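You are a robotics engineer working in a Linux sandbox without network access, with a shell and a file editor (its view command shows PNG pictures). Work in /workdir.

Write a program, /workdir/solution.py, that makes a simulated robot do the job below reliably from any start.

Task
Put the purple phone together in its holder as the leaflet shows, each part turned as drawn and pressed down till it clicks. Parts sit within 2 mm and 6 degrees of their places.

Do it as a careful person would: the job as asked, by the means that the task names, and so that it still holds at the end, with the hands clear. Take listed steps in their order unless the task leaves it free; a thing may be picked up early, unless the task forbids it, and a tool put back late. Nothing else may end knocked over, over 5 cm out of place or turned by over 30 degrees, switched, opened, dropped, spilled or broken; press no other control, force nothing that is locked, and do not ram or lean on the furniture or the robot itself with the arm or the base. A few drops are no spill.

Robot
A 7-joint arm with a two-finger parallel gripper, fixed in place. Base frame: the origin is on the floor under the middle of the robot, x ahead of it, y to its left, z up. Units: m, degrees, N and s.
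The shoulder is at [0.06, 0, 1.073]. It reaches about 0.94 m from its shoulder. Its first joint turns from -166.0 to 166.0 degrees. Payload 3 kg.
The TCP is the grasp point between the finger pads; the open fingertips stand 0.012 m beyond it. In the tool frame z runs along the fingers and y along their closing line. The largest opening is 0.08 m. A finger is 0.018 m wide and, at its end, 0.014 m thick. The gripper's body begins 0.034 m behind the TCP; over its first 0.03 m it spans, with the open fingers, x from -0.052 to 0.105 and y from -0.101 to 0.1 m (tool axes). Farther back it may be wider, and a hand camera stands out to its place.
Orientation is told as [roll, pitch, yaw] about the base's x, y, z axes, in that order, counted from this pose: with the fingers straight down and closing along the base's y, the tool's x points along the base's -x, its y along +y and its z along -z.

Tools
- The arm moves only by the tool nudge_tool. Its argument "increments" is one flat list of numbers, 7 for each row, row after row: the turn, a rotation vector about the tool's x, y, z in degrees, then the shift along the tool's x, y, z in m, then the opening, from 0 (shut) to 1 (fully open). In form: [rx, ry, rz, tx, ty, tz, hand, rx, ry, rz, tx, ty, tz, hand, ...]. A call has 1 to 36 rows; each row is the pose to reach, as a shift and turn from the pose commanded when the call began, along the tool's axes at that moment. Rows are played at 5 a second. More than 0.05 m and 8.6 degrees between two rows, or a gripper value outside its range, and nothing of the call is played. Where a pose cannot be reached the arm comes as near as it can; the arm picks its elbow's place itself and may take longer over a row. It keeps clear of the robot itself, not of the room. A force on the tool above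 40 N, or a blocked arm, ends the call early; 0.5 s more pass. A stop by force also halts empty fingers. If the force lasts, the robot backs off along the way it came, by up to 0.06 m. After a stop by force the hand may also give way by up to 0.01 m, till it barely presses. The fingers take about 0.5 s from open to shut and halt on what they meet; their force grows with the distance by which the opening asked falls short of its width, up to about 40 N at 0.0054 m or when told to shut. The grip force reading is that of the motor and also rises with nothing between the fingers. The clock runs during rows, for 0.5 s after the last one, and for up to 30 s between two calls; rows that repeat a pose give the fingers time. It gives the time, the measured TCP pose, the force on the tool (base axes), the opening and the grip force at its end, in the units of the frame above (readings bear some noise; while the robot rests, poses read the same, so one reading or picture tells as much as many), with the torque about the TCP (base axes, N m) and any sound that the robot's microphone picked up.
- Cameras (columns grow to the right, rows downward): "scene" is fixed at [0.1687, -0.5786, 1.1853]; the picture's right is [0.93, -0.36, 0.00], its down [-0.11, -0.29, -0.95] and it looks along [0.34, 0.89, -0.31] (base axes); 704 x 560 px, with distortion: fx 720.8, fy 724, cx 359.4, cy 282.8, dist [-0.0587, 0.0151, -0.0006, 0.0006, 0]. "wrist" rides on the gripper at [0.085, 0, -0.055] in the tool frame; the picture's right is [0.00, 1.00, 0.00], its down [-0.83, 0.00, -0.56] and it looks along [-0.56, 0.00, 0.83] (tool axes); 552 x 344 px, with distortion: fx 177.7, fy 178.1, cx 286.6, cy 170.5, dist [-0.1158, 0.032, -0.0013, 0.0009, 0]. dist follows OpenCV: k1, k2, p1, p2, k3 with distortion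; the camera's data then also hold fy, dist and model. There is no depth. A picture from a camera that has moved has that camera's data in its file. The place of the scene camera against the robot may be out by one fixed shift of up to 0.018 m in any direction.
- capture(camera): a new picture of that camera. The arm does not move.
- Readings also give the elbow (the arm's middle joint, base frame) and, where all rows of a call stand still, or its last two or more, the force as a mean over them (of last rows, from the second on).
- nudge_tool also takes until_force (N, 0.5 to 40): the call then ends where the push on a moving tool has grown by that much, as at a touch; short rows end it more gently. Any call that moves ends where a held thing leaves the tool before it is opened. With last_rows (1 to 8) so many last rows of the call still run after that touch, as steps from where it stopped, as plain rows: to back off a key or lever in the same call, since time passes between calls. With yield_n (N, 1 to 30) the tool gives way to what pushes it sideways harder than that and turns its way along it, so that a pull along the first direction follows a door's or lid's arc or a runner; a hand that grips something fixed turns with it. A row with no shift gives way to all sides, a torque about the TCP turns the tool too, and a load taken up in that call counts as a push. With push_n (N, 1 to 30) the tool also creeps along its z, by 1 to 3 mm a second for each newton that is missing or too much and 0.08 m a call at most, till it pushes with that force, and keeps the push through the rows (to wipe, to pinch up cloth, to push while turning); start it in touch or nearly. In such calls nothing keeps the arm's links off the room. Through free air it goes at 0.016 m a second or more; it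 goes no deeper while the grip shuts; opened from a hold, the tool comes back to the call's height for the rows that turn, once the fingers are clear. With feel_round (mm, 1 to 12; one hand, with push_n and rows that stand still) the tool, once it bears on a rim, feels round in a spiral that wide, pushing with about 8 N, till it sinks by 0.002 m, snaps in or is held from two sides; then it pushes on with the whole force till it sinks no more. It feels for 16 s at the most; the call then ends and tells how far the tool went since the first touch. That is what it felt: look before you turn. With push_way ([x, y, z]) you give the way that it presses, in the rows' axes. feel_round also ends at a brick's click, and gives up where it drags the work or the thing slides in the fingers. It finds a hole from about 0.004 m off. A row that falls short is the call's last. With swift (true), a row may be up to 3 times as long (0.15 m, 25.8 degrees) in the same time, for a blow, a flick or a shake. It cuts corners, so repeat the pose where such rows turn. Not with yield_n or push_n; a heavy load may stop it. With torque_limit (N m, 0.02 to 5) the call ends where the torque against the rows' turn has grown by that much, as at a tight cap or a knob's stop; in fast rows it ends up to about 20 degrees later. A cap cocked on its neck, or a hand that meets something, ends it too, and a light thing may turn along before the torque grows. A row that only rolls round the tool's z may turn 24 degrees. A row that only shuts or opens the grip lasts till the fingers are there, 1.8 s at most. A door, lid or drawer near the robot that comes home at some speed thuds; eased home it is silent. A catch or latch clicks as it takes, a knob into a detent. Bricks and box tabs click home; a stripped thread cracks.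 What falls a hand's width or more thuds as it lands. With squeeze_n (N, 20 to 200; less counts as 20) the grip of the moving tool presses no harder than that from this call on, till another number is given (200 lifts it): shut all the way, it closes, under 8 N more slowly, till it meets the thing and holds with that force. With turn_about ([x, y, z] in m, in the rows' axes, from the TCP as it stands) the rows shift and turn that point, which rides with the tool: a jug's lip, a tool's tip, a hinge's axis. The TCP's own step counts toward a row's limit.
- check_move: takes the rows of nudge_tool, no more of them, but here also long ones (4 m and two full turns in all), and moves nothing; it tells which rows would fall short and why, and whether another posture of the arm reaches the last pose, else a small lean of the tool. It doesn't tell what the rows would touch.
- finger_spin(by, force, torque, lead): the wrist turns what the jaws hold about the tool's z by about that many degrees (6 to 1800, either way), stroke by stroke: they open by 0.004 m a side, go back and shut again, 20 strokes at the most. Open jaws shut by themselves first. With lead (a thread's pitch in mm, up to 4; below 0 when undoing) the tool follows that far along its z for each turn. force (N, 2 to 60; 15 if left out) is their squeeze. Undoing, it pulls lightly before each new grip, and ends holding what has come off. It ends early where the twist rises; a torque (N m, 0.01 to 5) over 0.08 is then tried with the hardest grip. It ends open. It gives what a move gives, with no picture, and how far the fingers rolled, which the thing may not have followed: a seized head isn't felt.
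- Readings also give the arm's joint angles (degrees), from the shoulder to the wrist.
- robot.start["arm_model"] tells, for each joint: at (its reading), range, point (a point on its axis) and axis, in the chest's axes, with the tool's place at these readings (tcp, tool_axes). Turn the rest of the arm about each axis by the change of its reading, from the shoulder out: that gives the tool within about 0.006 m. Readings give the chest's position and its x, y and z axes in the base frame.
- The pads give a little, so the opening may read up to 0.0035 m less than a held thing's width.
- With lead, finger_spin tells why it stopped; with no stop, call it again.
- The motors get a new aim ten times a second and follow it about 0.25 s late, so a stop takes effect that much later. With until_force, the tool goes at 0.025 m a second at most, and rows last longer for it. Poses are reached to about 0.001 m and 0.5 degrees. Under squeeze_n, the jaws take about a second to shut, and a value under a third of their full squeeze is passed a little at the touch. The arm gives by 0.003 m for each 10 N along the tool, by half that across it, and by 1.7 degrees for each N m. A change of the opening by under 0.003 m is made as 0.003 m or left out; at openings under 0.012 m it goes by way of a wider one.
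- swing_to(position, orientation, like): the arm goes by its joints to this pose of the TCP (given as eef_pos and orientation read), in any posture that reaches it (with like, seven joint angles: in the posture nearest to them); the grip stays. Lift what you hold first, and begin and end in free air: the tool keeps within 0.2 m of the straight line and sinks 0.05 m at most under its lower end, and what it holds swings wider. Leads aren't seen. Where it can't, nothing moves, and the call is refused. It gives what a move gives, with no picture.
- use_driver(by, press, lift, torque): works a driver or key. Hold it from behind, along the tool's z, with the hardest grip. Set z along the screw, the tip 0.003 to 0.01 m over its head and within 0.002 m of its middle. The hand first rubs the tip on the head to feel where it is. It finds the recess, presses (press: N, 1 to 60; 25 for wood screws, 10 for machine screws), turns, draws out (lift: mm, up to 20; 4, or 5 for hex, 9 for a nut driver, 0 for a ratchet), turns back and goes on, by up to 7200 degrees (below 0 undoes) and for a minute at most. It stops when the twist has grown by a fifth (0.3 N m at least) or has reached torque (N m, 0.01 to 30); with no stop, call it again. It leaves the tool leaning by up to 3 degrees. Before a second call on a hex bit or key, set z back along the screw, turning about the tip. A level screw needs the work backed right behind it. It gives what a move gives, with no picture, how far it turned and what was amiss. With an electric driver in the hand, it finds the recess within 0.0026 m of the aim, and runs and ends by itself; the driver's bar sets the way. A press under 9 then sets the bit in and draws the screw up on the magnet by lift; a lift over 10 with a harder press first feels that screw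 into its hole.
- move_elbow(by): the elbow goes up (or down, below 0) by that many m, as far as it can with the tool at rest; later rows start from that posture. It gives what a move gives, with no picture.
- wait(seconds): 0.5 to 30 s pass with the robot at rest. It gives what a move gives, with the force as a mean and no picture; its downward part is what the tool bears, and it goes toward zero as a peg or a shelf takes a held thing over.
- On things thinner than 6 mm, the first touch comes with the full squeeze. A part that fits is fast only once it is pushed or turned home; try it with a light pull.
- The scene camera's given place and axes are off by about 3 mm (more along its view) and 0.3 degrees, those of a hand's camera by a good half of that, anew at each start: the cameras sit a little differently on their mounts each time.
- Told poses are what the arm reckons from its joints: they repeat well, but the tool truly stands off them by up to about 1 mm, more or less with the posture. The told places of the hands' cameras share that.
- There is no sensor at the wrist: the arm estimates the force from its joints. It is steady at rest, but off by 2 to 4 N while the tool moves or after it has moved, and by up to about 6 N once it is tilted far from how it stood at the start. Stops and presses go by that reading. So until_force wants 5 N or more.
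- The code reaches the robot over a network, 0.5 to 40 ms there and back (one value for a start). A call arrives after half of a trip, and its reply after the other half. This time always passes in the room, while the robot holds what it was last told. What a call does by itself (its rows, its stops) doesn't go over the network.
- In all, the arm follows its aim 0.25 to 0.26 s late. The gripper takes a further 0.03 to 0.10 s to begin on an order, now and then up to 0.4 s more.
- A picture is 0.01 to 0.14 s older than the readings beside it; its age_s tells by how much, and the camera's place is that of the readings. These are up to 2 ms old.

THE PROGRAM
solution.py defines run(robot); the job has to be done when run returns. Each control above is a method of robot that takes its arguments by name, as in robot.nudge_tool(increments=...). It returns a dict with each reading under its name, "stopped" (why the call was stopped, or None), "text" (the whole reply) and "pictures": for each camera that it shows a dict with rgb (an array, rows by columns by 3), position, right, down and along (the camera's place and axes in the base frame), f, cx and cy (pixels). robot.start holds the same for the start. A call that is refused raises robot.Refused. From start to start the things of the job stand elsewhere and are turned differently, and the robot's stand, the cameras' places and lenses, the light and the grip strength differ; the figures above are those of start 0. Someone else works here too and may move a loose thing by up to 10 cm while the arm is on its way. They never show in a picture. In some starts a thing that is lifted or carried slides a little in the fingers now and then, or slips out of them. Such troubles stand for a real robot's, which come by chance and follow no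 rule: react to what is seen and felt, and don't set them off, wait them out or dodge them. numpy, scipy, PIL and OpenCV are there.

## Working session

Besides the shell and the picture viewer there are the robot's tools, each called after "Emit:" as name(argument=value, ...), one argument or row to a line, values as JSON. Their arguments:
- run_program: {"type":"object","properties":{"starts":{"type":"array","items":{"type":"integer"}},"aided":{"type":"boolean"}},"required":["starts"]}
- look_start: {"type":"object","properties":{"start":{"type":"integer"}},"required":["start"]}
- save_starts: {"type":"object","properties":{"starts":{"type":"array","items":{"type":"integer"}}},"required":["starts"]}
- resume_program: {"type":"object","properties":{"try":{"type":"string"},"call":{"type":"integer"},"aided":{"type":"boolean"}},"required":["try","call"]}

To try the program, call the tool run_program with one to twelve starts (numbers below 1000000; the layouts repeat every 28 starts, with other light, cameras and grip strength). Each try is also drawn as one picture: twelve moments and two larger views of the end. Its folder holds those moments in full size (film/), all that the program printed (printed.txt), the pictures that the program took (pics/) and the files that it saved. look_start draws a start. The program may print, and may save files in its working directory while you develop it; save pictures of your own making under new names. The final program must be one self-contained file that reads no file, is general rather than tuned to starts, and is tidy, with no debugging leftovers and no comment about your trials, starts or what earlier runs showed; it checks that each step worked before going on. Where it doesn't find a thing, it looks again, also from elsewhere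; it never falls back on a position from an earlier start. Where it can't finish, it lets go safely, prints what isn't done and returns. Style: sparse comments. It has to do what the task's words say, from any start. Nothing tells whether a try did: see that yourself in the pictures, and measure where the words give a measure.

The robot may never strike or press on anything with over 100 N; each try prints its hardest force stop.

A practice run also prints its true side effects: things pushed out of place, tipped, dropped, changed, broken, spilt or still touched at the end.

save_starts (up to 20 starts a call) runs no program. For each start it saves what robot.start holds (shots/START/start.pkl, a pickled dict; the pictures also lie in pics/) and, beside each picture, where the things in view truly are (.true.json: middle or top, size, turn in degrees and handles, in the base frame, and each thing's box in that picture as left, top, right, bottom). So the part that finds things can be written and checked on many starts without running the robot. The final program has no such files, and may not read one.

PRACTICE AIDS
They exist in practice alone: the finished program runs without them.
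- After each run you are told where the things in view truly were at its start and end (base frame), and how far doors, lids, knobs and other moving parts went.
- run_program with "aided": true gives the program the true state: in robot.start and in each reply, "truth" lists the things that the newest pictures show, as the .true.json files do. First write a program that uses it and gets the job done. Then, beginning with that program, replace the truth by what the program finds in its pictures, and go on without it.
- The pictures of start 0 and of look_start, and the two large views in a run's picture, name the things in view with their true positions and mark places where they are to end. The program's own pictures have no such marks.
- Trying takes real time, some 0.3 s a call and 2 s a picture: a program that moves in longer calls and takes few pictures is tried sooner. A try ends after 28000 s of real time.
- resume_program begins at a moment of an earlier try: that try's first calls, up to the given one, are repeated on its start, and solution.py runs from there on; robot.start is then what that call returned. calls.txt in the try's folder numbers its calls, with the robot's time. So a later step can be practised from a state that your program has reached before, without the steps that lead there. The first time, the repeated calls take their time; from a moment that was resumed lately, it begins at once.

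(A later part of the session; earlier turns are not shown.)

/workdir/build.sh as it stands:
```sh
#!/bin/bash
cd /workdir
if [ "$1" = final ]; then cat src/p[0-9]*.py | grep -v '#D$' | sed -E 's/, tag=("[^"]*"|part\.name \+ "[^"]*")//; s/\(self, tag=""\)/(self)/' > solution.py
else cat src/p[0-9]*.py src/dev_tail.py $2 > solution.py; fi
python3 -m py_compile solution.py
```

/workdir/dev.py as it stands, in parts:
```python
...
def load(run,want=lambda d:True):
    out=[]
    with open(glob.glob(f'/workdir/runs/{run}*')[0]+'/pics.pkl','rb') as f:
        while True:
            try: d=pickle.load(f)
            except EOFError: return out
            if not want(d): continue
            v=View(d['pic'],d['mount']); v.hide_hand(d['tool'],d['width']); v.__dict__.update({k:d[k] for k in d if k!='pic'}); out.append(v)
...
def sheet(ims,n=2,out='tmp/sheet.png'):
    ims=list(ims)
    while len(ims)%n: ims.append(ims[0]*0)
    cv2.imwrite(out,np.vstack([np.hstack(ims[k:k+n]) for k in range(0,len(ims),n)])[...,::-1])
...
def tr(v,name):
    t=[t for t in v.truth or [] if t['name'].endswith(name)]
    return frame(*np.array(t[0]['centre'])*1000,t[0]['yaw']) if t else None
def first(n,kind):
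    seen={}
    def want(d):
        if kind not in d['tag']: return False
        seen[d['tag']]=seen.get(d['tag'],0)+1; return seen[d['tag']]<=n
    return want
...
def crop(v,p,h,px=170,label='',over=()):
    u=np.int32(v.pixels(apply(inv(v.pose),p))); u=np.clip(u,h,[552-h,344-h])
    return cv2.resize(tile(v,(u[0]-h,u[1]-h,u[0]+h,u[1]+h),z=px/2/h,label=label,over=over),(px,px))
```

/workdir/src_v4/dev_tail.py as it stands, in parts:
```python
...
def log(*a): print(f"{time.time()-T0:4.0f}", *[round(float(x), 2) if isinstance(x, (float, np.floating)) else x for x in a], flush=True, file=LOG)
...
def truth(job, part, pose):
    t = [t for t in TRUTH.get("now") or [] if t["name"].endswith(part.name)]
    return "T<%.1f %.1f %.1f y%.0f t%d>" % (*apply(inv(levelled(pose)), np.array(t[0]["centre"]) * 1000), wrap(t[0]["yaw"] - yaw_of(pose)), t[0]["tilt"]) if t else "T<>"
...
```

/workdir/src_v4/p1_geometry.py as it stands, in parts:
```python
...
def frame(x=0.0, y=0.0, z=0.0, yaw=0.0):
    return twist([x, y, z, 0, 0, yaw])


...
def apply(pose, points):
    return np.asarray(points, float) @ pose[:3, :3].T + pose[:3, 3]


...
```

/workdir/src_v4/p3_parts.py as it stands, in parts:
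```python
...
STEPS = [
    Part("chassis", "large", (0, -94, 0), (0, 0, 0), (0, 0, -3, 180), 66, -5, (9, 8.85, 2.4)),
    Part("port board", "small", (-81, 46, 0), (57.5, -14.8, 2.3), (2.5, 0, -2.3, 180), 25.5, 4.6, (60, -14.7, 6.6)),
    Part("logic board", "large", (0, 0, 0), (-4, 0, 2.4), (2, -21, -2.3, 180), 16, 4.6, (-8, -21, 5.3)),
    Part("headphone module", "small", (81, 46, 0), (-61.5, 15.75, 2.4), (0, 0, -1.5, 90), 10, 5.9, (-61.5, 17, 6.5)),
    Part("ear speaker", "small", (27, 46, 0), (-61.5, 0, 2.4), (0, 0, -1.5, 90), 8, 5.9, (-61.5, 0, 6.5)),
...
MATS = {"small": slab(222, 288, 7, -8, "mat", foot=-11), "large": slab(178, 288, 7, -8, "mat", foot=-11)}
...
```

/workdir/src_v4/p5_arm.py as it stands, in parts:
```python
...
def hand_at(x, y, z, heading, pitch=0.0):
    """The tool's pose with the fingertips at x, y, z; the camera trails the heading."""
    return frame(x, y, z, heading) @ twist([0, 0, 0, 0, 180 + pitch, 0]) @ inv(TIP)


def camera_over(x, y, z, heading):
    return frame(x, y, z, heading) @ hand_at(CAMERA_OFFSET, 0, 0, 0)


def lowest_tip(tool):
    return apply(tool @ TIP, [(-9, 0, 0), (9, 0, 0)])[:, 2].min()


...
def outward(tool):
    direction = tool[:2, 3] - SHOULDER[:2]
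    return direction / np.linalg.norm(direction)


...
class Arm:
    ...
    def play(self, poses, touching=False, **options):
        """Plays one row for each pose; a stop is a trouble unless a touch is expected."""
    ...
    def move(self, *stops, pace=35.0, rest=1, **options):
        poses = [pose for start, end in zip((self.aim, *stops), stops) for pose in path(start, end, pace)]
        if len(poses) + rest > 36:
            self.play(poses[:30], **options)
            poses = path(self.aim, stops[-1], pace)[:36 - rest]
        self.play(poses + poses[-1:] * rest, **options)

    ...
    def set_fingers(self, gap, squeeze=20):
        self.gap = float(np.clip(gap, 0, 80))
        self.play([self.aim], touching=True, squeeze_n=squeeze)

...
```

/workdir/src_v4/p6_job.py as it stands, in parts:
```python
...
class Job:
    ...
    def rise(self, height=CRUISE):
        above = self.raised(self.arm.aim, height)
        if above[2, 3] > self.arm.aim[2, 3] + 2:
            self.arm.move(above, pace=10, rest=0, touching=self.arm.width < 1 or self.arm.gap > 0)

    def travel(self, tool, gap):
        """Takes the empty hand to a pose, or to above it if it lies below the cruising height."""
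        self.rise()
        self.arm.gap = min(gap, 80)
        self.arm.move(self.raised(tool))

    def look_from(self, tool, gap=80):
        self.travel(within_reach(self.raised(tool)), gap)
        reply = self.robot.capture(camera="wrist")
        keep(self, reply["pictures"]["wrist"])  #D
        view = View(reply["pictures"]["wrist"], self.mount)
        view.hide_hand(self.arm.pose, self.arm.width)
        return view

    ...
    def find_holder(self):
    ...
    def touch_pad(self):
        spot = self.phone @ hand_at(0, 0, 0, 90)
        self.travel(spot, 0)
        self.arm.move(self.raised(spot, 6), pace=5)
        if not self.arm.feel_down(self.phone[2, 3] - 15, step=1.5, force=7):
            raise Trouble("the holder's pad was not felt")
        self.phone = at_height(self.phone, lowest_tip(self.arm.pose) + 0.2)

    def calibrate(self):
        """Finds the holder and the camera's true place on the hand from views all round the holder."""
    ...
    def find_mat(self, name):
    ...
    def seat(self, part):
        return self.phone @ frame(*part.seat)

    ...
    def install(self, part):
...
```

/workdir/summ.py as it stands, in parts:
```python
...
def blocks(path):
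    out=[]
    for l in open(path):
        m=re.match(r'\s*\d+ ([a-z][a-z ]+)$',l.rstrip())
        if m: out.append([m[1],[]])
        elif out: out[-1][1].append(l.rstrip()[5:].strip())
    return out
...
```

```bash
cd /workdir; python3 summ.py 048; python3 summ.py 048_start41 "link" 5000; python3 summ.py 048_start65 "link" 5000
```

```text
== runs/048_start39
== runs/048_start41
speaker  noclick
link boa notheld@163 -161 -3 y176 t94 f+! g4.1 back(-0 0 6 y15 t90) f+! g4.1 back(-0 0 6 y17 t90) f+! g4.8 back(-1 -1 6 y-5 t90) f+! g5.0 back(-0 0 6 y16 t90) f+! g5.3 back(-0 -1 6 y-11 t90) f+! g4.4 back(0 -0 6 y2 t90) f+! g5.2 back(-0 -0
== runs/048_start56
== runs/048_start57
== runs/048_start58
chassis SLIP@-170 -93 0 y7 t0 f+ g3.5 back(-0 -0 2 y-0 t0) noclick
ear spea SLIP@254 5 -10 y6 t0 f+ g3.9U notheld@237 29 -10 y10 t0 f+ g3.9 back(0 -0 0 y0 t0) CLICK
wide cam SLIP@254 0 -10 y5 t0 f+ g3.0U CLICK
long shi SLIP@-14 -21 5 y-1 t0 f+ CLICK
== runs/048_start59
== runs/048_start60
ear spea f+ g5.4U CLICK
micro si SLIP@237 -103 -3 y-11 t0 f+ g3.1 back(-0 0 -1 y1 t0) CLICK
== runs/048_start61
back she g6.2U CLICK
== runs/048_start62
memory c notheld@331 -99 0 y-0 t49 f+ g3.1U CLICK
== runs/048_start63
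== runs/048_start64
== runs/048_start65
link boa SLIP@47 -20 -14 y0 t0 F-! F-! f- g2.2 notheld@47 -20 -14 y0 t0 f- g3.3 notheld@47 -20 -14 y0 t0 f- g3.7 notheld@47 -20 -14 y0 t0 f- g2.4 notheld@47 -20 -14 y0 t0 f- g2.7 notheld@47 -20 -14 y0 t0 f- g2.5 notheld@47 -20 -14 y0 t0 f-
== runs/048_start41
search [ 1.5  1.   0.  -0. ] 0.96
refine [ 1.64  1.15 -0.33 -0.22] 0.83 T<-1.8 -0.4 0.8 y0 t0>
gripped 15 12.2 15.4 T<4.2 -1.3 -0.4 y177 t94>
TROUBLE the link board is not held by its sides T<163.6 -161.4 -3.3 y176 t94>
changes [(158.0, -159.0, 38), (159.0, -160.0, 30), (159.0, -163.0, 18), (142.0, -153.0, 19), (192.0, -253.0, 21)] T<164.6 -161.4 -4.3 y-1 t90>
close [ 163.22 -161.16  -13.8     0.63] [0.77, 0.61, 0.74, 0.58] T<1.3 -0.2 9.5 y-2 t90>
locate None [ 165.68 -160.7    -3.35   -1.16] 10.71 table L 0.76 F 0.8 S 0.13 False False T<-1.1 -0.7 -0.9 y0 t90>
locate [15.  11.   0.5  0.   2.3] [ 164.15 -158.89   -5.75  -63.86] 16.79 mat L 0.67 F 0.0 S 0.07 False False T<2.4 -0.7 1.4 y63 t90>
locate [ 2.3 11.   0.3  0.  15. ] [ 165.65 -161.07  -10.6    -1.38] 0.0 mat L 0.54 F 0.0 S 0.28 True False T<-1.1 -0.3 6.3 y0 t90>
locate [15.   2.3  0.3  0.  11. ] [ 161.13 -174.64   -5.14    0.28] 0.0 mat L 0.28 F 0.0 S 0.22 False False T<3.5 13.2 0.8 y-1 t90>
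fitted False [ 165.68 -160.7    -3.35   -1.16] 10.71 0.67 T<-1.1 -0.7 -0.9 y0 t90>
free grip [  0.24  -0.    -1.79  -5.17  -0.   179.93] 11 4.1 False
felt 0.6 True
gripped 11 10.2 11.5 T<-1.1 -1.7 1.1 y-89 t90>
>> stopped in row 6: the force on the tool changed by as much a None [] [-0.3, 0.9, -2.2] [35.0, 27.3, -10.1, 141.2, -3.0, 2.9, -59.6]
put back T<-0.8 0.4 6.6 y15 t90>
search [-0.5  0.   0.  -6. ] 0.6
refine [ 0.42  0.53 -0.56 -4.56] 0.04 T<-1.2 -0.2 7.2 y20 t90>
changes [(155.0, -157.0, 42), (159.0, -159.0, 39), (159.0, -160.0, 30), (160.0, -159.0, 18), (141.0, -158.0, 18)] T<158.6 -159.4 3.7 y14 t90>
close [ 159.08 -159.1     3.      0.63] [0.79, 0.77, 0.67, 0.58] T<-0.5 -0.3 0.7 y13 t90>
locate None [ 158.42 -158.61    2.59   -3.27] 18.83 silver L 0.72 F 0.77 S 0.21 False False T<0.2 -0.8 1.1 y17 t90>
locate [15.  11.   0.5  0.   2.3] [ 159.45 -159.44    2.85  -87.23] 0.0 mat L 0.67 F 0.0 S 0.03 False False T<-0.1 -0.9 0.8 y101 t90>
locate [ 2.3 11.   0.3  0.  15. ] [ 159.62 -159.04   -2.78   -1.36] 0.0 mat L 0.53 F 0.0 S 0.42 False False T<-1.1 -0.4 6.5 y15 t90>
fitted False [ 158.42 -158.61    2.59   -3.27] 18.83 0.67 T<0.2 -0.8 1.1 y17 t90>
free grip [   2.89    0.     -1.63   25.98    0.   -178.12] 11 4.1 False
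felt -0.3 True
gripped 11 10.2 11.5 T<0.2 -0.8 2.1 y-90 t90>
>> stopped in row 6: the force on the tool changed by as much a None [] [-0.9, 0.7, 2.9] [35.1, 27.5, -9.6, 140.6, 2.1, 4.6, -63.9]
put back T<-0.4 0.3 6.6 y17 t90>
search [ 0.  0.  0. -3.] 0.59
refine [ 0.96  0.46 -0.78 -1.69] 0.05 T<-1.4 -0.2 7.4 y19 t90>
changes [(156.0, -157.0, 46), (159.0, -159.0, 38), (160.0, -160.0, 30), (161.0, -159.0, 18), (173.0, -142.0, 10)] T<158.6 -159.4 3.7 y16 t90>
close [ 156.66 -158.67   -8.    -83.23] [0.79, 0.79, 0.66, 0.6] T<0.9 1.8 11.7 y99 t90>
locate None [ 159.15 -158.78    2.5    -0.36] 13.23 silver L 0.71 F 0.76 S 0.2 False False T<-0.6 -0.6 1.2 y16 t90>
locate [15.  11.   0.5  0.   2.3] [ 159.59 -158.83    3.15  -86.9 ] 13.53 mat L 0.69 F 0.0 S 0.04 False False T<0.5 -1.1 0.6 y103 t90>
locate [ 2.3 11.   0.3  0.  15. ] [ 159.97 -158.91   -2.67    1.01] 0.0 mat L 0.53 F 0.0 S 0.42 False False T<-1.4 -0.4 6.4 y15 t90>
locate [15.   2.3  0.3  0.  11. ] [ 173.37 -177.46   10.66    0.29] 11.35 mat L 0.46 F 0.0 S 0.01 False False T<-14.7 18.1 -7.0 y16 t90>
fitted False [ 159.15 -158.78    2.5    -0.36] 13.23 0.66 T<-0.6 -0.6 1.2 y16 t90>
free grip [  2.69  -0.3   -2.05 -19.78   6.05 178.38] 11 4.83 False
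felt 0.67 True
gripped 11 10.2 11.2 T<-0.6 -0.6 1.2 y29 t90>
>> stopped in row 7: the force on the tool changed by as much a None [] [-2.3, 0.2, 2.2] [34.9, 27.5, -9.2, 135.9, 14.5, 17.1, -75.6]
put back T<-1.0 -1.5 6.6 y-5 t90>
search [-0.5 -0.5  0.  -6. ] 0.62
refine [ 0.08 -0.54 -0.25 -6.37] 0.03 T<-1.0 -1.0 6.9 y2 t90>
changes [(159.0, -158.0, 36), (159.0, -160.0, 30), (161.0, -161.0, 18), (120.0, -151.0, 10), (120.0, -138.0, 10)] T<158.6 -161.4 3.7 y-6 t90>
close [ 159.38 -160.02    3.      0.63] [0.74, 0.66, 0.64, 0.6] T<-0.8 -1.4 0.7 y-7 t90>
locate None [ 159.25 -160.17    3.11   -2.78] 13.45 silver L 0.7 F 0.76 S 0.2 False False T<-0.6 -1.3 0.6 y-3 t90>
locate [15.  11.   0.5  0.   2.3] [ 160.3  -159.89    2.14  -88.62] 16.69 mat L 0.66 F 0.0 S 0.08 False False T<1.5 -1.8 1.6 y83 t90>
locate [ 2.3 11.   0.3  0.  15. ] [ 160.11 -160.68   -2.55   -0.56] 0.0 mat L 0.51 F 0.0 S 0.28 False False T<-1.5 -0.7 6.3 y-5 t90>
locate [15.   2.3  0.3  0.  11. ] [ 173.59 -177.21    9.58    2.  ] 14.42 mat L 0.45 F 0.0 S 0.01 False False T<-14.5 16.3 -5.9 y-8 t90>
fitted False [ 159.25 -160.17    3.11   -2.78] 13.45 0.65 T<-0.6 -1.3 0.6 y-3 t90>
free grip [ -2.57  -0.38  -2.15 -17.04   7.43 178.58] 11 5.0 False
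felt -0.03 True
gripped 11 10.2 11.5 T<-0.6 -1.3 1.6 y-88 t90>
>> stopped in row 6: the force on the tool changed by as much a None [] [0.5, -1.0, 1.0] [39.0, 27.8, -11.8, 136.8, 16.6, 13.8, -76.1]
put back T<-0.6 0.2 6.6 y16 t90>
search [ 0.  0.  0. -3.] 0.59
refine [ 0.93  0.34 -1.07 -2.19] 0.04 T<-1.5 -0.2 7.7 y18 t90>
changes [(159.0, -158
== runs/048_start65
search [ 0.5 -0.   0.   0. ] 0.97
refine [ 0.74 -0.07  0.32  0.31] 0.92 T<1.0 -0.2 -0.2 y-1 t0>
gripped 15 13.8 15.4 T<0.3 0.5 1.0 y-1 t7>
>> stopped in row 9: the held thing left the tool; the commande None [] [0.8, -0.2, -2.3] [94.8, 41.4, -25.3, 110.1, 29.8, 35.2, 5.6]
TROUBLE stopped in row 9: the held thing left the tool; the commanded pose is now the measured one T<47.9 -20.3 -14.7 y0 t0>
changes [(49.0, -24.0, 18), (59.0, -29.0, 15), (-8.0, -9.0, 10), (166.0, -165.0, 43), (166.0, -167.0, 30)] T<47.9 -20.3 -14.7 y0 t0>
close [ 66.99 -31.77 -13.8  -51.86] [0.49, 0.59, 0.66, 0.62] T<-20.8 -7.9 -0.9 y52 t0>
locate None [ 57.72 -20.73   1.69   0.98] 0.0 table L 0.01 F 0.01 S 0.06 False False T<-9.8 0.6 -16.4 y-1 t0>
locate [15.  11.   0.5  0.   2.3] [ 40.17 -38.71   0.58   1.86] 0.0 silver L 0.6 F 0.0 S 0.19 False False T<8.4 18.2 -15.3 y-2 t0>
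locate [ 2.3 11.   0.3  0.  15. ] [ 66.72 -31.76 -12.35 -56.72] 0.0 table L 0.61 F 0.0 S 0.25 True False T<-19.9 -9.4 -2.3 y57 t0>
locate [15.   2.3  0.3  0.  11. ] [ 61.87 -36.5   -3.23  -0.07] 7.28 table L 0.0 F 0.0 S 0.11 True False T<-13.9 16.2 -11.5 y0 t0>
fitted True [ 40.17 -38.71   0.58   1.86] 0.0 0.49 T<8.4 18.2 -15.3 y-2 t0>
close [-10.22 -12.71   3.     1.87] [0.29, 0.6, 0.71, 0.73] T<57.9 -9.5 -17.7 y-2 t0>
locate [15.  11.   0.5  0.   2.3] [-20.46  -1.93  -1.98   1.62] 13.64 silver L 0.58 F 0.0 S 0.26 True False T<67.9 -20.3 -12.7 y-1 t0>
locate [ 2.3 11.   0.3  0.  15. ] [ -8.27 -15.07  -9.81  90.49] 7.03 silver L 0.66 F 0.0 S 0.15 True False T<-5.7 -56.2 -4.9 y-90 t0>
locate [15.   2.3  0.3  0.  11. ] [-11.96 -13.77  -4.59  -0.91] 0.0 silver L 0.68 F 0.0 S 0.26 True False T<60.0 -5.6 -10.1 y1 t0>
fitted True [-20.46  -1.93  -1.98   1.62] 13.64 0.0 T<67.9 -20.3 -12.7 y-1 t0>
close [ 159.5  -175.05   -8.     86.95] [0.64, 0.57, 0.68, 0.61] T<148.6 119.6 -6.7 y-87 t0>
locate None [ 154.19 -178.37  -13.34   85.86] 29.3 table L 0.63 F 0.71 S 0.24 False False T<150.0 117.4 -1.3 y-86 t0>
locate [15.  11.   0.5  0.   2.3] [ 166.02 -166.35   -5.87    2.05] 18.87 mat L 0.37 F 0.0 S 0.04 False False T<-112.8 150.2 -8.8 y-2 t0>
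locate [ 2.3 11.   0.3  0.  15. ] [ 160.56 -184.08   -7.41   85.23] 0.0 mat L 0.43 F 0.0 S 0.02 False True T<153.9 125.9 -7.3 y-85 t0>
locate [15.   2.3  0.3  0.  11. ] [ 178.44 -175.15    9.51   -5.38] 0.0 mat L 0.35 F 0.0 S 0.03 False False T<-144.4 142.0 -24.2 y6 t0>
fitted False [ 154.19 -178.37  -13.34   85.86] 29.3 0.61 T<150.0 117.4 -1.3 y-86 t0>
free grip [ -7.13  -0.05  -1.08 -45.4    2.   173.83] 11 2.26 True
felt -0.22 False
gripped 11 0.0 16.0 T<150.0 117.4 -1.3 y-86 t0>
TROUBLE the link board is not held by its sides T<47.9 -20.3 -14.7 y0 t0>
changes [(167.0, -165.0, 42), (166.0, -167.0, 30), (154.0, -185.0, 18), (202.0, -294.0, 42), (192.0, -250.0, 20)] T<47.9 -20.3 -14.7 y0 t0>
close [ 159.05 -175.5    -8.     86.95] [0.63, 0.56, 0.7, 0.61] T<149.1 119.2 -6.7 y-87 t0>
locate None [ 153.74 -178.52  -12.68   87.06] 31.16 silver L 0.63 F 0.7 S 0.25 False False T<152.6 113.8 -2.0 y-87 t0>
locate [15.  11.   0.5  0.   2.3] [ 165.53 -167.23   -6.26   11.22] 15.85 mat L 0.24 F 0.0 S 0.04 True False T<-86.8 167.0 -8.4 y-11 t0>
locate [ 2.3 11.   0.3  0.  15. ] [ 158.07 -181.8   -12.62   87.48] 0.0 mat L 0.29 F 0.0 S 0.07 False True T<156.5 117.1 -2.1 y-87 t0>
locate [15.   2.3  0.3  0.  11. ] [ 167.75 -180.87   -6.45   -5.01] 12.41 mat L 0.4 F 0.0 S 0.13 False False T<-133.4 149.5 -8.2 y5 t0>
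fitted False [ 153.74 -178.52  -12.68   87.06] 31.16 0.62 T<152.6 113.8 -2.0 y-87 t0>
free grip [ -6.66  -0.25  -1.75  -4.75 -30.79  -1.31] 11 3.3 True
felt -0.3 False
gripped 11 0.0 16.0 T<152.6 113.8 -2.0 y-87 t0>
TROUBLE the link board is not held by its sides T<47.9 -20.3 -14.7 y0 t0>
changes [(166.0, -165.0, 41), (166.0, -167.0, 30), (154.0, -185.0, 18), (156.0, -149.0, 10), (167.0, -136.0, 11)] T<47.9 -20.3 -14.7 y0 t0>
close [ 159.27 -175.22   -8.     86.95] [0.64, 0.58, 0.69, 0.62] T<148.8 119.4 -6.7 y-87 t0>
locate None [ 153.68 -178.48  -12.45   88.43] 31.62 table L 0.62 F 0.71 S 0.2 False False T<155.2 110.0 -2.2 y-88 t0>
locate [15.  11.   0.5  0.   2.3] [ 162.32 -161.34   -8.22   26.02] 17.61 mat L 0.45 F 0.0 S 0.04 True False T<-40.9 176.9 -6.5 y-26 t0>
locate [ 2.3 11.   0.3  0.  15. ] [ 158.06 -181.75  -12.94   90.68] 0.0 mat L 0.29 F 0.0 S 0.1 False True T<162.8 108.2 -1.7 y-91 t0>
locate [15.   2.3  0.3  0.  11. ] [ 176.95 -175.36    9.91   -5.21] 9.97 mat L 0.34 F 0.0 S 0.04 False False T<-142.6 142.7 -24.6 y5 t0>
fitted False [ 153.68 -178.48  -12.45   88.43] 31.62 0.6 T<155.2 110.0 -2.2 y-88 t0>
free grip [ -6.57  -0.42  -1.9   -7.65 -30.68  -2.1 ] 11 3.74 True
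felt -0.38 False
gripped 11 0.0 15.4 T<155.2 110.0 -2.2 y-88 t0>
TROUBLE the link board is not held by its sides T<47.9 -20.3 -14.7 y0 t0>
changes [(166.0, -165.0, 46), (166.0, -167.0, 30), (154.0, -185.0, 18), (155.0, -152.0, 13), (178.0, -182.0, 10)] T<47.9 -20.3 -14.7 y0 t0>
close [ 158.97 -175.06   -8.     86.95] [0.63, 0.59, 0.67, 0.61] T<148.7 119.1 -6.7 y-87
```

```bash
cd /workdir; cat dev.py; cat bench.py; cat mk.py; cat ed.py
```

```text
import pickle,json,time,glob,sys
for f in sorted(glob.glob('/workdir/src/p[0-9]*.py')): exec(compile(open(f).read(),f,'exec'))
np.set_printoptions(precision=2,suppress=True,linewidth=170)
def xyz(T): return np.r_[T[:3,3],yaw_of(T)]
def load(run,want=lambda d:True):
    out=[]
    with open(glob.glob(f'/workdir/runs/{run}*')[0]+'/pics.pkl','rb') as f:
        while True:
            try: d=pickle.load(f)
            except EOFError: return out
            if not want(d): continue
            v=View(d['pic'],d['mount']); v.hide_hand(d['tool'],d['width']); v.__dict__.update({k:d[k] for k in d if k!='pic'}); out.append(v)
def outline(im,v,shape,pose,z,off=(0,0),col=(255,0,255)):
    for x,y,a,b,r,foot,top,_ in shape:
        t=np.radians(np.arange(0,360,15)+7.5); pts=np.c_[x+np.sign(np.cos(t))*(a/2-r)+r*np.cos(t),y+np.sign(np.sin(t))*(b/2-r)+r*np.sin(t),t*0+top]
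        pts=np.concatenate([np.linspace(p,q,4) for p,q in zip(pts,np.roll(pts,-1,0))])
        uv=(v.pixels(apply(inv(v.pose)@pose,pts))-off+.5)*z-.5; cv2.polylines(im,[np.int32(uv*16)],True,col,1,cv2.LINE_AA,4)
def tile(v,crop=(0,0,552,344),z=1.5,over=(),label=None):
    im=cv2.resize(v.rgb[crop[1]:crop[3],crop[0]:crop[2]],None,fx=z,fy=z,interpolation=cv2.INTER_CUBIC); im=(255*np.clip(im/255,0,1)**(1/1.5)).astype(np.uint8).copy()
    for shape,pose in over: outline(im,v,shape,pose,z,crop[:2])
    cv2.putText(im,label or v.tag,(4,14),0,0.5,(255,255,0),1); return im
def sheet(ims,n=2,out='tmp/sheet.png'):
    ims=list(ims)
    while len(ims)%n: ims.append(ims[0]*0)
    cv2.imwrite(out,np.vstack([np.hstack(ims[k:k+n]) for k in range(0,len(ims),n)])[...,::-1])
PART={p.name:p for p in STEPS}

def tr(v,name):
    t=[t for t in v.truth or [] if t['name'].endswith(name)]
    return frame(*np.array(t[0]['centre'])*1000,t[0]['yaw']) if t else None
def first(n,kind):
    seen={}
    def want(d):
        if kind not in d['tag']: return False
        seen[d['tag']]=seen.get(d['tag'],0)+1; return seen[d['tag']]<=n
    return want
def log(*a): print(*[round(float(x),2) if isinstance(x,(float,np.floating)) else x for x in a])
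def truth(*a): return ''
def job(v,name):
    J=Job.__new__(Job); J.phone,J.mats,J.homes,J.left=v.phone,v.mats,{},STEPS[[p.name for p in STEPS].index(name):]
    class A: dice=np.random.default_rng(0)
    J.arm=A; return J
def cases():
    for k,o in enumerate(pickle.load(open('/workdir/tmp/set.pkl','rb'))): o['k']=k; yield o
def views_of(o):
    out=[]
    for d in o['views']:
        v=View(d['pic'],d['mount']); v.hide_hand(d['tool'],d['width']); v.__dict__.update({k:d[k] for k in d if k!='pic'}); out.append(v)
    return out
def crop(v,p,h,px=170,label='',over=()):
    u=np.int32(v.pixels(apply(inv(v.pose),p))); u=np.clip(u,h,[552-h,344-h])
    return cv2.resize(tile(v,(u[0]-h,u[1]-h,u[0]+h,u[1]+h),z=px/2/h,label=label,over=over),(px,px))
from dev import *
import dev
POS={63:'down',**{k:'up' for k in (69,73,92,96,100,148,149,150,154,155,159,201,204,205,207,208,209,214)}}
def kind(o):
    if o['T'] is None: return 'up' if o['name']=='back shell' else POS.get(o['k'],'neg')
    return 'neg' if np.hypot(*(o['T'][0][:2]-o['spot']))>10+PART[o['name']].size else 'up' if o['T'][2]<60 else 'side' if o['T'][2]<120 else 'down'
def run_case(o):
    vs=views_of(o); J=job(vs[0],o['name']); it=iter(vs); J.look_from=lambda *a:next(it); J.overhead=lambda *a:None
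    g=o['T'][0][:2]+[2,-2] if o['T'] is not None and kind(o)!='neg' else o['spot']
    return vs,J.inspect(PART[o['name']],frame(*g,vs[0].phone[2,3]-4))
if __name__=='__main__':
    exec(sys.argv[1],dev.__dict__); cv2.setNumThreads(1)
    sel=eval('lambda o,K:'+sys.argv[2]); L=[]; dev.log=lambda *a:L.append(a); res={}
    for o in cases():
        K=kind(o)
        if not sel(o,K): continue
        L.clear(); t=time.time(); vs,(ly,pose,sc)=run_case(o); p=PART[o['name']]; tag=''
        if K!='neg':
            if bool(ly.tumbled)!=(K!='up'): tag+='!'
            if o['T'] is not None:
                e=np.hypot(*(apply(pose,[0,0,ly.body[6]/2])[:2]-o['T'][0][:2]))
                if e>2.5: tag+=f'e{e:.0f}'
                if K=='up' and 'coin' not in p.name and abs(wrap(yaw_of(pose)-o['T'][1],90 if 'camera' in p.name else 180))>6: tag+='y'
                if K=='up' and abs(tilt_of(pose)-o['T'][2])>6: tag+='t'
            if tag: tag=f"({o['k']}{K[0]}{tag})"
        res.setdefault(o['name'],{}).setdefault(K!='neg',[]).append(f"{sc*100:.0f}{tag}")
    for n in PART:
        if n in res: print(n[:8],' '.join(res[n].get(True,[])),'| neg',' '.join(sorted(res[n].get(False,[]),key=lambda s:-int(s))[:5]))
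from dev import *
import os
out=[]
for d in sorted(glob.glob('runs/03[7-9]*')+glob.glob('runs/04[02-9]*')):
    if not os.path.exists(d+'/pics.pkl'): continue
    recs=[]
    with open(d+'/pics.pkl','rb') as f:
        while True:
            try: r=pickle.load(f)
            except EOFError: break
            recs.append(r if 'inspect' in r['tag'] else None)
    i=0; seen=[]
    while i<len(recs)-2:
        g=recs[i:i+3]
        if all(g) and len({r['tag'] for r in g})==1:
            hs=[wrap(yaw_of(r['tool'])-yaw_of(r['phone'])) for r in g]
            if abs(wrap(hs[1]-135))<8 and abs(wrap(hs[2]-45))<8 and abs(wrap(hs[0]-135))>8:
                name=g[0]['tag'][:-8]; p=PART[name]
                r=g[1]; cam=r['tool']@inv(frame(yaw=135)@camera_over(-45-.5*p.size,0,0,0)); spot=cam[:2,3]
                t=[t for t in r['truth'] or [] if t['name'].endswith(name)]
                T=(np.array(t[0]['centre'])*1000,t[0]['yaw'],t[0]['tilt']) if t else None
                key=(name,spot,T and T[2])
                if not any(k[0]==name and np.hypot(*(k[1]-spot))<6 and k[2]==key[2] for k in seen):
                    seen.append(key)
                    for r in g: r['truth']=None; r['pic']={k:v for k,v in r['pic'].items()}
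                    out.append(dict(run=d[5:],name=name,spot=spot,T=T,views=g))
                i+=3; continue
        i+=1
pickle.dump(out,open('tmp/set.pkl','wb'))
import collections
c=collections.Counter((o['name'],'?' if o['T'] is None else 'neg' if np.hypot(*(o['T'][0][:2]-o['spot']))>10+PART[o['name']].size else 'up' if o['T'][2]<60 else 'side' if o['T'][2]<120 else 'down') for o in out)
for n in PART: print(n,{k[1]:v for k,v in c.items() if k[0]==n})
print(len(out))
def sub(p,old,new):
    s=open(p).read(); assert s.count(old)>=1,(p,old); open(p,'w').write(s.replace(old,new))
def between(p,a,b,new):
    s=open(p).read(); i=s.index(a); j=s.index(b,i); open(p,'w').write(s[:i]+new+s[j:])
P2,P3,P4,P5,P6='src/p2_shapes.py','src/p3_parts.py','src/p4_vision.py','src/p5_arm.py','src/p6_job.py'
```

```bash
cd /workdir; cat > t5.py <<'E'
from dev import *
vs=load('048_start41',first(6,'link board inspect'))
ims=[]
for v in vs:
    T=tr(v,'link board'); ims.append(crop(v,T[:3,3],30,px=250))
vs=load('048_start65',first(9,'link board inspect'))[6:]
for v in vs:
    ims.append(crop(v,apply(v.phone,[156,-177,-8]),40,px=250))
sheet(ims,3)
E
python3 t5.py; grep -n "" runs/048_start65/log.txt | grep -A12 " link board$" | cut -c1-200 | head -14; grep -n "left the tool" -B3 runs/048_start65/calls.txt | cut -c1-400 | head
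```

```text
159: 423 link board
160: 425   search [ 0.5 -0.   0.   0. ] 0.97
161: 426   refine [ 0.74 -0.07  0.32  0.31] 0.92 T<1.0 -0.2 -0.2 y-1 t0>
162: 428    settle 3 [-0.27  0.11  0.66 -0.2   0.1   0.28] -1.96
163: 429   gripped 15 13.8 15.4 T<0.3 0.5 1.0 y-1 t7>
164: 430    >> stopped in row 9: the held thing left the tool; the commande None [] [0.8, -0.2, -2.3] [94.8, 41.4, -25.3, 110.1, 29.8, 35.2, 5.6]
165: 430   TROUBLE stopped in row 9: the held thing left the tool; the commanded pose is now the measured one T<47.9 -20.3 -14.7 y0 t0>
166: 433 small [0.8447632193565369, 0.8512048721313477] [254.48 -65.57  -2.8   -4.58] 0.65
167: 436 large [0.870731770992279, 0.870731770992279] [-206.82  -50.19   -2.8    -1.33] 0.8
168: 438   changes [(49.0, -24.0, 18), (59.0, -29.0, 15), (-8.0, -9.0, 10), (166.0, -165.0, 43), (166.0, -167.0, 30)] T<47.9 -20.3 -14.7 y0 t0>
169: 442   close [ 66.99 -31.77 -13.8  -51.86] [0.49, 0.59, 0.66, 0.62] T<-20.8 -7.9 -0.9 y52 t0>
170: 445     locate None [ 57.72 -20.73   1.69   0.98] 0.0 table L 0.01 F 0.01 S 0.06 False False T<-9.8 0.6 -16.4 y-1 t0>
171: 447     locate [15.  11.   0.5  0.   2.3] [ 40.17 -38.71   0.58   1.86] 0.0 silver L 0.6 F 0.0 S 0.19 False False T<8.4 18.2 -15.3 y-2 t0>
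```

View /workdir/tmp/sheet.png

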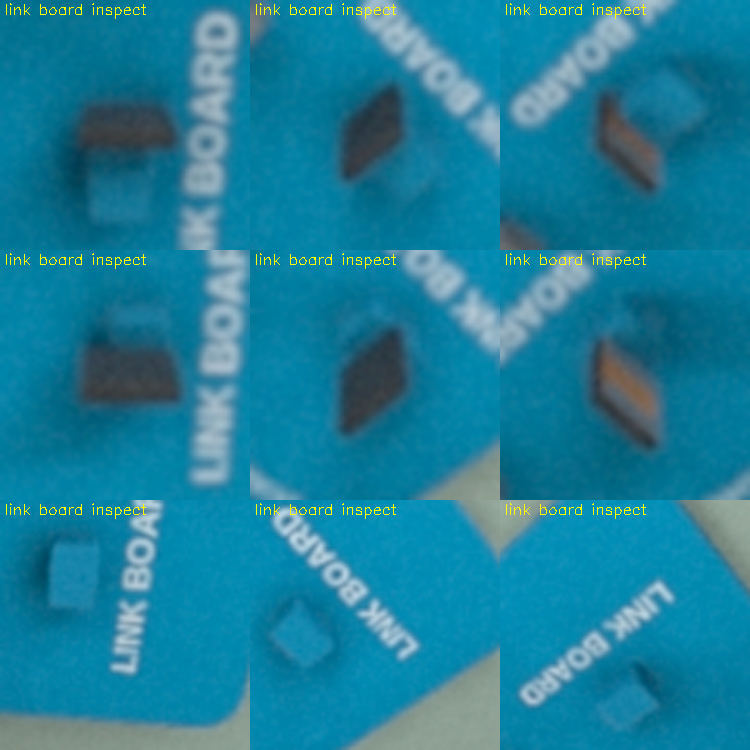

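```bash
cd /workdir
python3 - <<'E'
import glob,re
from summ import blocks
for d in sorted(glob.glob('runs/048*')):
    for name,lines in blocks(d+'/log.txt'):
        for i,l in enumerate(lines):
            if '>> stopped' in l and 'left the tool' not in l and 'changed by as much' not in l or l.startswith('press False') and name!='chassis':
                print(d[9:],name,'|',l[:130],'|',lines[i+1][:150] if i+1<len(lines) else '')
E
python3 summ.py 048_start41 speaker 900; python3 summ.py 048_start60 "ear s" 900
```

```text
start41 speaker block | >> stopped in row 1: the force on the tool passed its limit at  None [] [-0.2, 0.7, 2.9] [13.6, 49.2, 13.1, 91.7, -14.5, 40.7, -56 | press False 0.8/-0 0.7/1 0.7/2 -0.3/3 -0.5/4 -0.6/6 0.4/2
start41 speaker block | press False 0.8/-0 0.7/1 0.7/2 -0.3/3 -0.5/4 -0.6/6 0.4/2 | >> None snap [] [-0.5, 1.2, -0.8] [13.4, 47.9, 13.4, 92.2, -14.3, 41.6, -56.9]
start57 speaker block | >> stopped in row 3: the force on the tool passed its limit at  snap [] [-4.5, -2.5, 8.1] [0.4, 42.5, 22.7, 108.3, -27.6, 34.6, -4 | press True 1.1/1 0.6/2 0.6/3 -0.2/4 -0.4/6 -0.4/32
start58 chassis | >> stopped in row 2: the force on the tool passed its limit at  None [] [-0.3, -2.4, 3.1] [45.2, 45.4, 23.0, 103.7, -27.3, 36.7, - | phone [ 0.31  0.33 -0.15  0.    0.   -0.  ] 0.67 -1.1
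start59 speaker block | >> stopped in row 3: the force on the tool passed its limit at  snap [] [-4.3, -1.7, 8.4] [1.2, 42.3, 21.8, 108.1, -25.7, 34.5, -5 | press True 1.0/-0 0.7/2 0.7/3 -0.5/3 -0.7/5 -0.6/19
start61 chassis | >> stopped in row 3: the force on the tool passed its limit at  None [] [-1.1, -0.5, 4.6] [45.2, 49.9, 28.5, 98.3, -33.8, 40.4, -4 | press False 1.2/0 0.3/-2 -0.6/1 -0.8/2 -0.8/3 -0.9/5 -1.0/8 -0.8/10
start61 speaker block | >> stopped in row 3: the force on the tool passed its limit at  snap [] [-0.8, -3.3, 10.7] [52.5, 42.3, 14.5, 105.6, -17.2, 34.2,  | press True 1.3/1 0.6/3 0.6/4 -0.4/5 -0.8/8 -0.5/90
start63 speaker block | >> stopped in row 2: the force on the tool passed its limit at  snap [] [-1.3, -0.6, -1.0] [48.7, 46.4, 13.3, 97.6, -15.3, 37.7, - | press True 1.4/1 0.4/1 0.2/2 -1.0/2 -1.1/3 -1.4/4 -1.4/5 -0.9/-2
start65 speaker block | >> stopped in row 3: the force on the tool passed its limit at  snap [] [0.6, -0.3, 0.1] [51.8, 42.5, 15.3, 105.5, -18.4, 34.3, -5 | press True 1.3/0 0.8/2 0.1/3 -0.5/5 -0.6/6 -0.4/16
start65 link board | >> stopped in row 1: the force on the tool passed its limit at  None [] [0.8, 1.3, -0.5] [61.6, 23.2, 2.6, 148.9, -7.4, 8.0, -148. | small [0.8440189957618713, 0.850307285785675] [254.45 -65.53  -2.8   -4.57] 0.66
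start65 link board | >> stopped in row 1: the force on the tool passed its limit at  None [] [0.7, 1.6, -2.2] [4.9, 39.6, 48.9, 141.5, -72.4, 30.3, -10 | gripped 11 0.0 15.4 T<149.9 114.5 -1.7 y-86 t0>
== runs/048_start41
search [ 0.5  0.5  0.  -0. ] 0.96
refine [ 0.77  0.91 -0.08  0.44] 0.92 T<-0.3 -0.5 1.6 y-1 t0>
gripped 8 7.0 12.2 T<-0.4 0.5 1.6 y0 t0>
held 7.0 T<-1.1 -0.0 1.7 y0 t0>
placed T<-0.9 -1.3 2.3 y1 t0>
>> None snap [] [-0.2, -0.6, 10.7] [33.3, 58.3, 1.4, 72.8, -1.1, 48.5, 34.6]
press True 0.9/2 0.9/4 0.8/6 0.7/7 0.5/10 -0.4/11
search [ 1.  1.  0. -0.] 0.97
refine [ 0.55  0.7  -0.67  0.04] 0.64 T<-0.3 0.0 3.2 y-0 t0>
gripped 16 15.0 16.3 T<-0.3 0.0 2.7 y-0 t1>
held 15.0 T<-0.5 -1.1 3.3 y-0 t1>
placed T<-1.3 -0.6 3.3 y-0 t0>
>> stopped in row 1: the force on the tool passed its limit at  None [] [-0.2, 0.7, 2.9] [13.6, 49.2, 13.1, 91.7, -14.5, 40.7, -56.9]
press False 0.8/-0 0.7/1 0.7/2 -0.3/3 -0.5/4 -0.6/6 0.4/2
>> None snap [] [-0.5, 1.2, -0.8] [13.4, 47.9, 13.4, 92.2, -14.3, 41.6, -56.9]
== runs/048_start60
search [-1. -1.  0. -0.] 0.97
refine [-1.   -1.3   0.79  0.03] 0.09 T<0.5 1.3 0.8 y0 t0>
changes [(256.0, -5.0, 30), (256.0, -4.0, 18), (289.0, -28.0, 11), (41.0, -26.0, 25), (-28.0, -5.0, 31)] T<255.7 -4.2 -1.2 y-12 t0>
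close [254.81  -4.95  -8.   -14.88] [0.9, 0.83, 0.63, 0.66] T<0.6 1.0 6.8 y3 t0>
locate None [256.06  -4.72  -2.78 -12.21] 0.0 mat L 0.89 F 0.91 S 0.75 False False T<-0.5 0.4 1.6 y0 t0>
locate [ 7.9 13.9  1.5  0.   3.9] [255.75  -4.6   -2.11 -12.01] 11.54 mat L 0.82 F 0.0 S 0.28 False False T<-0.2 0.4 0.9 y0 t0>
fitted False [256.06  -4.72  -2.78 -12.21] 0.0 1.02 T<-0.5 0.4 1.6 y0 t0>
free grip [ 0.   0.  -1.5  0.  -0.  90. ] 8 5.4 False U
felt 0.05 False
gripped 8 7.2 14.6 T<-0.5 0.4 2.6 y0 t5>
held 7.2 T<0.2 0.1 2.7 y-0 t5>
placed T<-0.3 0.6 2.4 y1 t0>
>> None snap [] [1.2, -2.0, 11.5] [58.6, 45.1, 21.7, 102.9, -26.1, 36.8, 50.8]
press True 1.2/0 1.0/2 0.9/5 0.8/7 0.7/
```

```bash
cd /workdir; cat x19.py; cut -c1-170 runs/043*/log.txt | grep -v "settle\|search\|refine" | tail -42; python3 - <<'E'
import glob,re
from summ import blocks
for r in ('042','048'):
  for d in sorted(glob.glob(f'runs/{r}*')):
    for name,lines in blocks(d+'/log.txt'):
        if name=='speaker block':
            print(d[5:],'STOP' if any('passed its limit' in l for l in lines) else '    ',[l[6:] for l in lines if l.startswith('press')])
E
```

```text
def exp(self):
    arm=self.arm; P={p.name:p for p in STEPS}
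    self.find_holder(); self.touch_pad(); self.calibrate()
    for name in MATS: self.find_mat(name)
    for n in ("chassis","port board","logic board","coin motor","speaker block"):
        self.left.remove(P[n]); self.left.insert(0,P[n]); self.install(P[n]); self.left.remove(P[n])
    V={"base":(60,8.3,180,0,0),"one":(60,16,180,0,0),"open":(60,8.3,180,0,4),"pitch":(52,8.3,180,6,0),"h90":(64,8.3,90,0,0),"half":(67,8.3,180,0,0),"h135":(64,8.3,135,0,0)}
    for rep in range(4):
        for k,(x,y,h,p,g) in V.items():
            spot=self.phone@hand_at(x+arm.dice.normal(0,.4),y+arm.dice.normal(0,.4),7.6,h,p)
            if p: spot=self.phone@frame(58,y,7.6)@inv(frame(*apply(hand_at(0,0,0,h,p)@TIP,[(-9,0,0),(9,0,0)])[int(np.argmin(apply(hand_at(0,0,0,h,p)@TIP,[(-9,0,0),(9,0,0)])[:,2]))]))@hand_at(0,0,0,h,p)
            self.travel(spot,g); arm.set_fingers(g); arm.move(frame(z=2)@spot,pace=10,rest=3); slack=arm.push; tr=[]
            for depth in np.arange(0.5,8,.9):
                arm.play([frame(*-0.2*depth*outward(spot),-depth)@spot]*3,touching=True)
                tr.append("%.1f/%.0f"%(lowest_tip(arm.pose)-lowest_tip(spot),arm.push-slack))
                if arm.stopped: tr.append("STOP"); break
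            log("TRIAL",k," ".join(tr)); self.rise()
Job.run=exp
 108   held 7.8 T<>
 111   release 7.8 [-0.09  0.31  4.4  -0.07]
 112   placed T<>
 114    >> None snap [] [-4.1, -1.1, 6.0] [25.9, 44.5, 1.1, 99.4, -1.1, 36.1, -62.5]
 114   press True 0.9/-1 0.6/0 0.6/1 -0.4/2
 115 speaker block
 121   gripped 16 15.0 16.3 T<>
 122   held 15.0 T<>
 125   release 15.0 [-0.12 -0.15  5.4  -0.11]
 126   placed T<>
 129    >> stopped in row 3: the force on the tool passed its limit at  snap [] [0.2, 2.2, 3.8] [28.6, 42.3, -1.0, 103.4, 1.0, 34.2, -63.0]
 129   press True 1.0/0 0.6/1 0.6/3 -0.6/3 -0.7/14
 134 TRIAL base -0.0/-0 -0.6/2 -0.6/4 -0.7/7 -1.1/11 -1.0/14 -1.1/16 -1.0/14 -1.0/17
 139 TRIAL one -0.8/0 -0.7/2 -0.7/3 -0.8/5 -0.8/8 -0.9/9 -0.9/12 -1.0/15 -1.0/16
 144 TRIAL open -0.2/1 -0.8/1 -0.8/2 -0.9/5 -0.8/8 -0.9/10 -0.9/14 -0.9/15 -0.8/15
 149    >> stopped in row 3: the force on the tool passed its limit at  None [] [-5.5, 0.5, 9.2] [31.1, 42.6, -3.1, 102.0, -4.0, 38.0, -58.4]
 149 TRIAL pitch -0.9/0 -1.0/3 -0.7/5 -0.7/10 -1.0/11 -1.0/12 -0.8/15 -0.9/19 -0.8/19 STOP
 154 TRIAL h90 -0.6/0 -0.7/2 -0.7/5 -0.7/6 -0.7/8 -0.7/10 -0.8/13 -0.8/15 -0.8/16
 160 TRIAL half -0.6/1 -0.6/3 -0.9/6 -0.9/8 -0.9/9 -1.0/11 -1.1/13 -1.1/14 -1.2/16
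 165 TRIAL h135 -0.8/0 -0.8/3 -0.8/7 -0.9/8 -0.8/8 -0.9/10 -1.0/13 -1.0/15 -1.2/15
 171 TRIAL base -0.3/0 -0.5/2 -0.9/5 -0.9/6 -0.9/9 -0.9/11 -0.9/13 -1.1/14 -1.1/16
 176 TRIAL one -0.5/-0 -0.6/0 -0.7/2 -0.7/5 -0.8/8 -0.9/10 -0.9/12 -1.0/13 -1.0/15
 181 TRIAL open -0.8/-0 -0.8/1 -0.7/2 -0.8/5 -0.8/8 -0.8/10 -0.8/13 -0.9/15 -1.1/17
 186 TRIAL pitch -0.5/-1 -0.7/1 -0.8/2 -1.0/5 -0.7/8 -1.0/11 -0.9/14 -0.9/13 -1.1/16
 192 TRIAL h90 0.1/-0 -0.7/2 -0.8/5 -0.8/8 -0.9/11 -0.9/13 -0.9/14 -0.9/15 -1.0/17
 198 TRIAL half -0.3/1 -0.6/3 -0.7/6 -0.7/6 -0.7/10 -0.8/11 -0.8/13 -0.8/14 -1.0/16
 204 TRIAL h135 -0.1/0 -0.6/2 -0.6/6 -0.8/7 -0.8/8 -0.9/10 -1.1/12 -1.1/14 -1.1/15
 210 TRIAL base -0.3/1 -0.6/2 -0.8/5 -0.8/6 -0.8/9 -0.7/10 -0.7/13 -0.7/14 -0.7/16
 215 TRIAL one -0.7/2 -0.8/2 -0.8/5 -0.8/5 -0.8/8 -0.9/10 -0.9/13 -0.8/14 -0.8/16
 220 TRIAL open -0.8/1 -0.8/3 -0.7/7 -0.7/8 -1.0/8 -0.7/12 -0.7/13 -0.9/17 -0.7/18
 225 TRIAL pitch -0.5/0 -0.7/2 -0.7/2 -0.7/5 -0.9/8 -1.0/12 -1.0/12 -0.7/15 -0.7/18
 231 TRIAL h90 -0.3/-1 -0.6/1 -0.7/5 -0.7/6 -0.8/8 -0.8/9 -0.9/12 -0.9/14 -1.0/16
 237 TRIAL half 0.1/-1 -0.6/0 -0.6/2 -0.7/4 -0.7/7 -0.7/9 -0.8/11 -0.8/13 -0.9/15
 243 TRIAL h135 -0.5/1 -0.7/2 -0.7/3 -0.8/6 -0.8/8 -0.9/10 -0.9/13 -1.0/15 -1.0/16
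 248    >> stopped in row 3: the force on the tool passed its limit at  None [] [0.2, -0.3, 1.4] [26.1, 42.3, 1.7, 103.4, -1.8, 34.6, -61.4]
 248 TRIAL base -0.5/1 -0.7/3 -0.8/6 -1.0/7 -1.0/10 -0.6/13 -0.7/15 -0.5/16 STOP
 253 TRIAL one -0.6/-0 -0.6/2 -0.7/4 -0.8/7 -0.9/10 -0.8/9 -0.9/11 -1.0/15 -1.0/16
 258 TRIAL open -0.5/1 -0.5/2 -0.6/4 -0.5/6 -0.6/9 -1.0/10 -1.0/13 -1.0/15 -1.0/15
 264 TRIAL pitch -0.7/0 -0.8/2 -0.8/3 -0.8/6 -0.9/7 -0.9/12 -1.0/13 -1.1/15 -1.0/17
 269 TRIAL h90 -0.5/-1 -0.6/2 -0.8/5 -0.7/5 -0.8/7 -0.8/8 -0.9/11 -0.9/12 -1.0/14
 275 TRIAL half 0.1/0 -0.8/0 -0.9/4 -0.7/5 -0.7/7 -0.6/9 -0.7/12 -0.7/13 -0.7/14
 280 TRIAL h135 -0.3/0 -0.7/3 -0.8/5 -0.7/6 -0.8/9 -0.6/11 -0.6/13 -0.7/15 -0.7/17
042_start29      ['True 1.4/1 0.5/2 0.4/4 -0.4/6 -0.8/8']
042_start32      ['True 1.0/0 0.6/1 0.5/3 -0.5/4']
042_start34      ['True 1.0/-1 0.6/1 0.5/2 -0.5/3']
042_start35      ['True 0.7/-0 0.6/1 0.6/2 -0.4/2 -0.5/3 -0.8/5 -0.8/8']
042_start36 STOP ['False 1.1/0 0.4/0 0.4/2 -0.2/3', 'True 0.8/-0 0.4/0 0.4/1 -0.4/3 -0.7/4 -0.7/12']
042_start37 STOP ['True 0.9/1 0.4/2 0.3/3 -0.8/4 -0.8/5 -0.5/8']
042_start38 STOP ['True 1.0/-0 0.6/1 0.6/2 -0.4/3 -0.6/4 -0.5/20']
042_start39 STOP ['False 0.9/-0 0.1/0 -1.0/1 -1.0/1 -2.2/0 -2.3/2 -3.2/3 -2.9/6', 'True 1.3/-1 0.3/-0 -0.6/0 -1.1/-0 -2.1/1 -2.4/2 -3.6/3']
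042_start40      ['True 1.4/0 0.5/1 0.4/2 -0.6/4']
042_start41      ['True 1.5/0 0.6/0 0.4/2 -0.7/4']
042_start60 STOP ['True 0.9/0 0.4/2 0.4/3 -0.5/3 -0.6/6']
042_start63 STOP ['True 1.7/1 0.5/1 0.1/2 -0.0/3 -1.0/5 -1.3/6 -1.2/46']
048_start39      ['True 1.0/1 0.6/2 0.6/3 -0.3/4 -0.8/7 -1.0/8 -0.5/14']
048_start41 STOP ['False 0.8/-0 0.7/1 0.7/2 -0.3/3 -0.5/4 -0.6/6 0.4/2']
048_start56      ['True 1.0/0 0.7/2 0.2/4 -0.8/5']
048_start57 STOP ['True 1.1/1 0.6/2 0.6/3 -0.2/4 -0.4/6 -0.4/32']
048_start58      ['True 0.8/1 0.6/2 0.6/3 -0.4/5 -0.5/7 -0.4/11']
048_start59 STOP ['True 1.0/-0 0.7/2 0.7/3 -0.5/3 -0.7/5 -0.6/19']
048_start60      ['True 1.0/1 0.9/3 0.2/4 -0.1/6 -0.9/7 -0.4/14']
048_start61 STOP ['True 1.3/1 0.6/3 0.6/4 -0.4/5 -0.8/8 -0.5/90']
048_start62      ['True 0.8/1 0.5/3 -0.3/3 -0.6/7']
048_start63 STOP ['True 1.4/1 0.4/1 0.2/2 -1.0/2 -1.1/3 -1.4/4 -1.4/5 -0.9/-2']
048_start64      ['True 0.9/2 0.6/4 -0.4/4']
048_start65 STOP ['True 1.3/0 0.8/2 0.1/3 -0.5/5 -0.6/6 -0.4/16']
```

```bash
cd /workdir; cat > x22.py <<'E'

def exp(self):
    arm=self.arm; P={p.name:p for p in STEPS}
    self.find_holder(); self.touch_pad(); self.calibrate()
    for name in MATS: self.find_mat(name)
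    base=Job.press
    def press(self,part):
        if part.name!="speaker block": return base(self,part)
        def rec(tr,spot,slack): tr.append("%.1f/%.0f%s%s"%(lowest_tip(arm.pose)-lowest_tip(spot),arm.push-slack,"C"*arm.clicked,"S"*bool(arm.stopped)))
        for k,(x,y) in enumerate([(59,8.3),(59,8.3),(66.5,8.3),(51,8.3),(59,20),(59,-3)]):
            spot=self.phone@hand_at(x,y,7.7 if x==51 else 7.3,180); tr=[]
            self.travel(spot,0); arm.set_fingers(0); arm.move(frame(z=3.5)@spot,pace=10,rest=3); slack=arm.push; depth=-1.8
            while not arm.clicked and not arm.stopped and depth<6:
                depth+=0.5; arm.play([frame(*-0.2*max(depth,0)*outward(spot),-depth)@spot]*3,touching=True); rec(tr,spot,slack)
                if arm.push-slack>2 and lowest_tip(arm.pose)-lowest_tip(spot)<-0.1 or arm.push-slack>5: break
            if not arm.clicked and not arm.stopped:
                tr.append("wait")
                for _ in range(3):
                    arm.play([arm.aim]*5,touching=True); rec(tr,spot,slack)
                    if arm.clicked or arm.stopped: break
            self.rise(); log("TRIAL",k," ".join(tr),arm.clicked)
            self.look_from(self.phone@camera_over(30,8,20,180)); log("TRIAL  ",truth(self,part,self.seat(part)))
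            if arm.clicked: return True
        return True
    Job.press=press
    for n in ("chassis","port board","coin motor","speaker block"):
        self.left.remove(P[n]); self.left.insert(0,P[n]); self.install(P[n]); self.left.remove(P[n])
Job.run=exp
E
./build.sh dev x22.py
```

```text
(no output)
```

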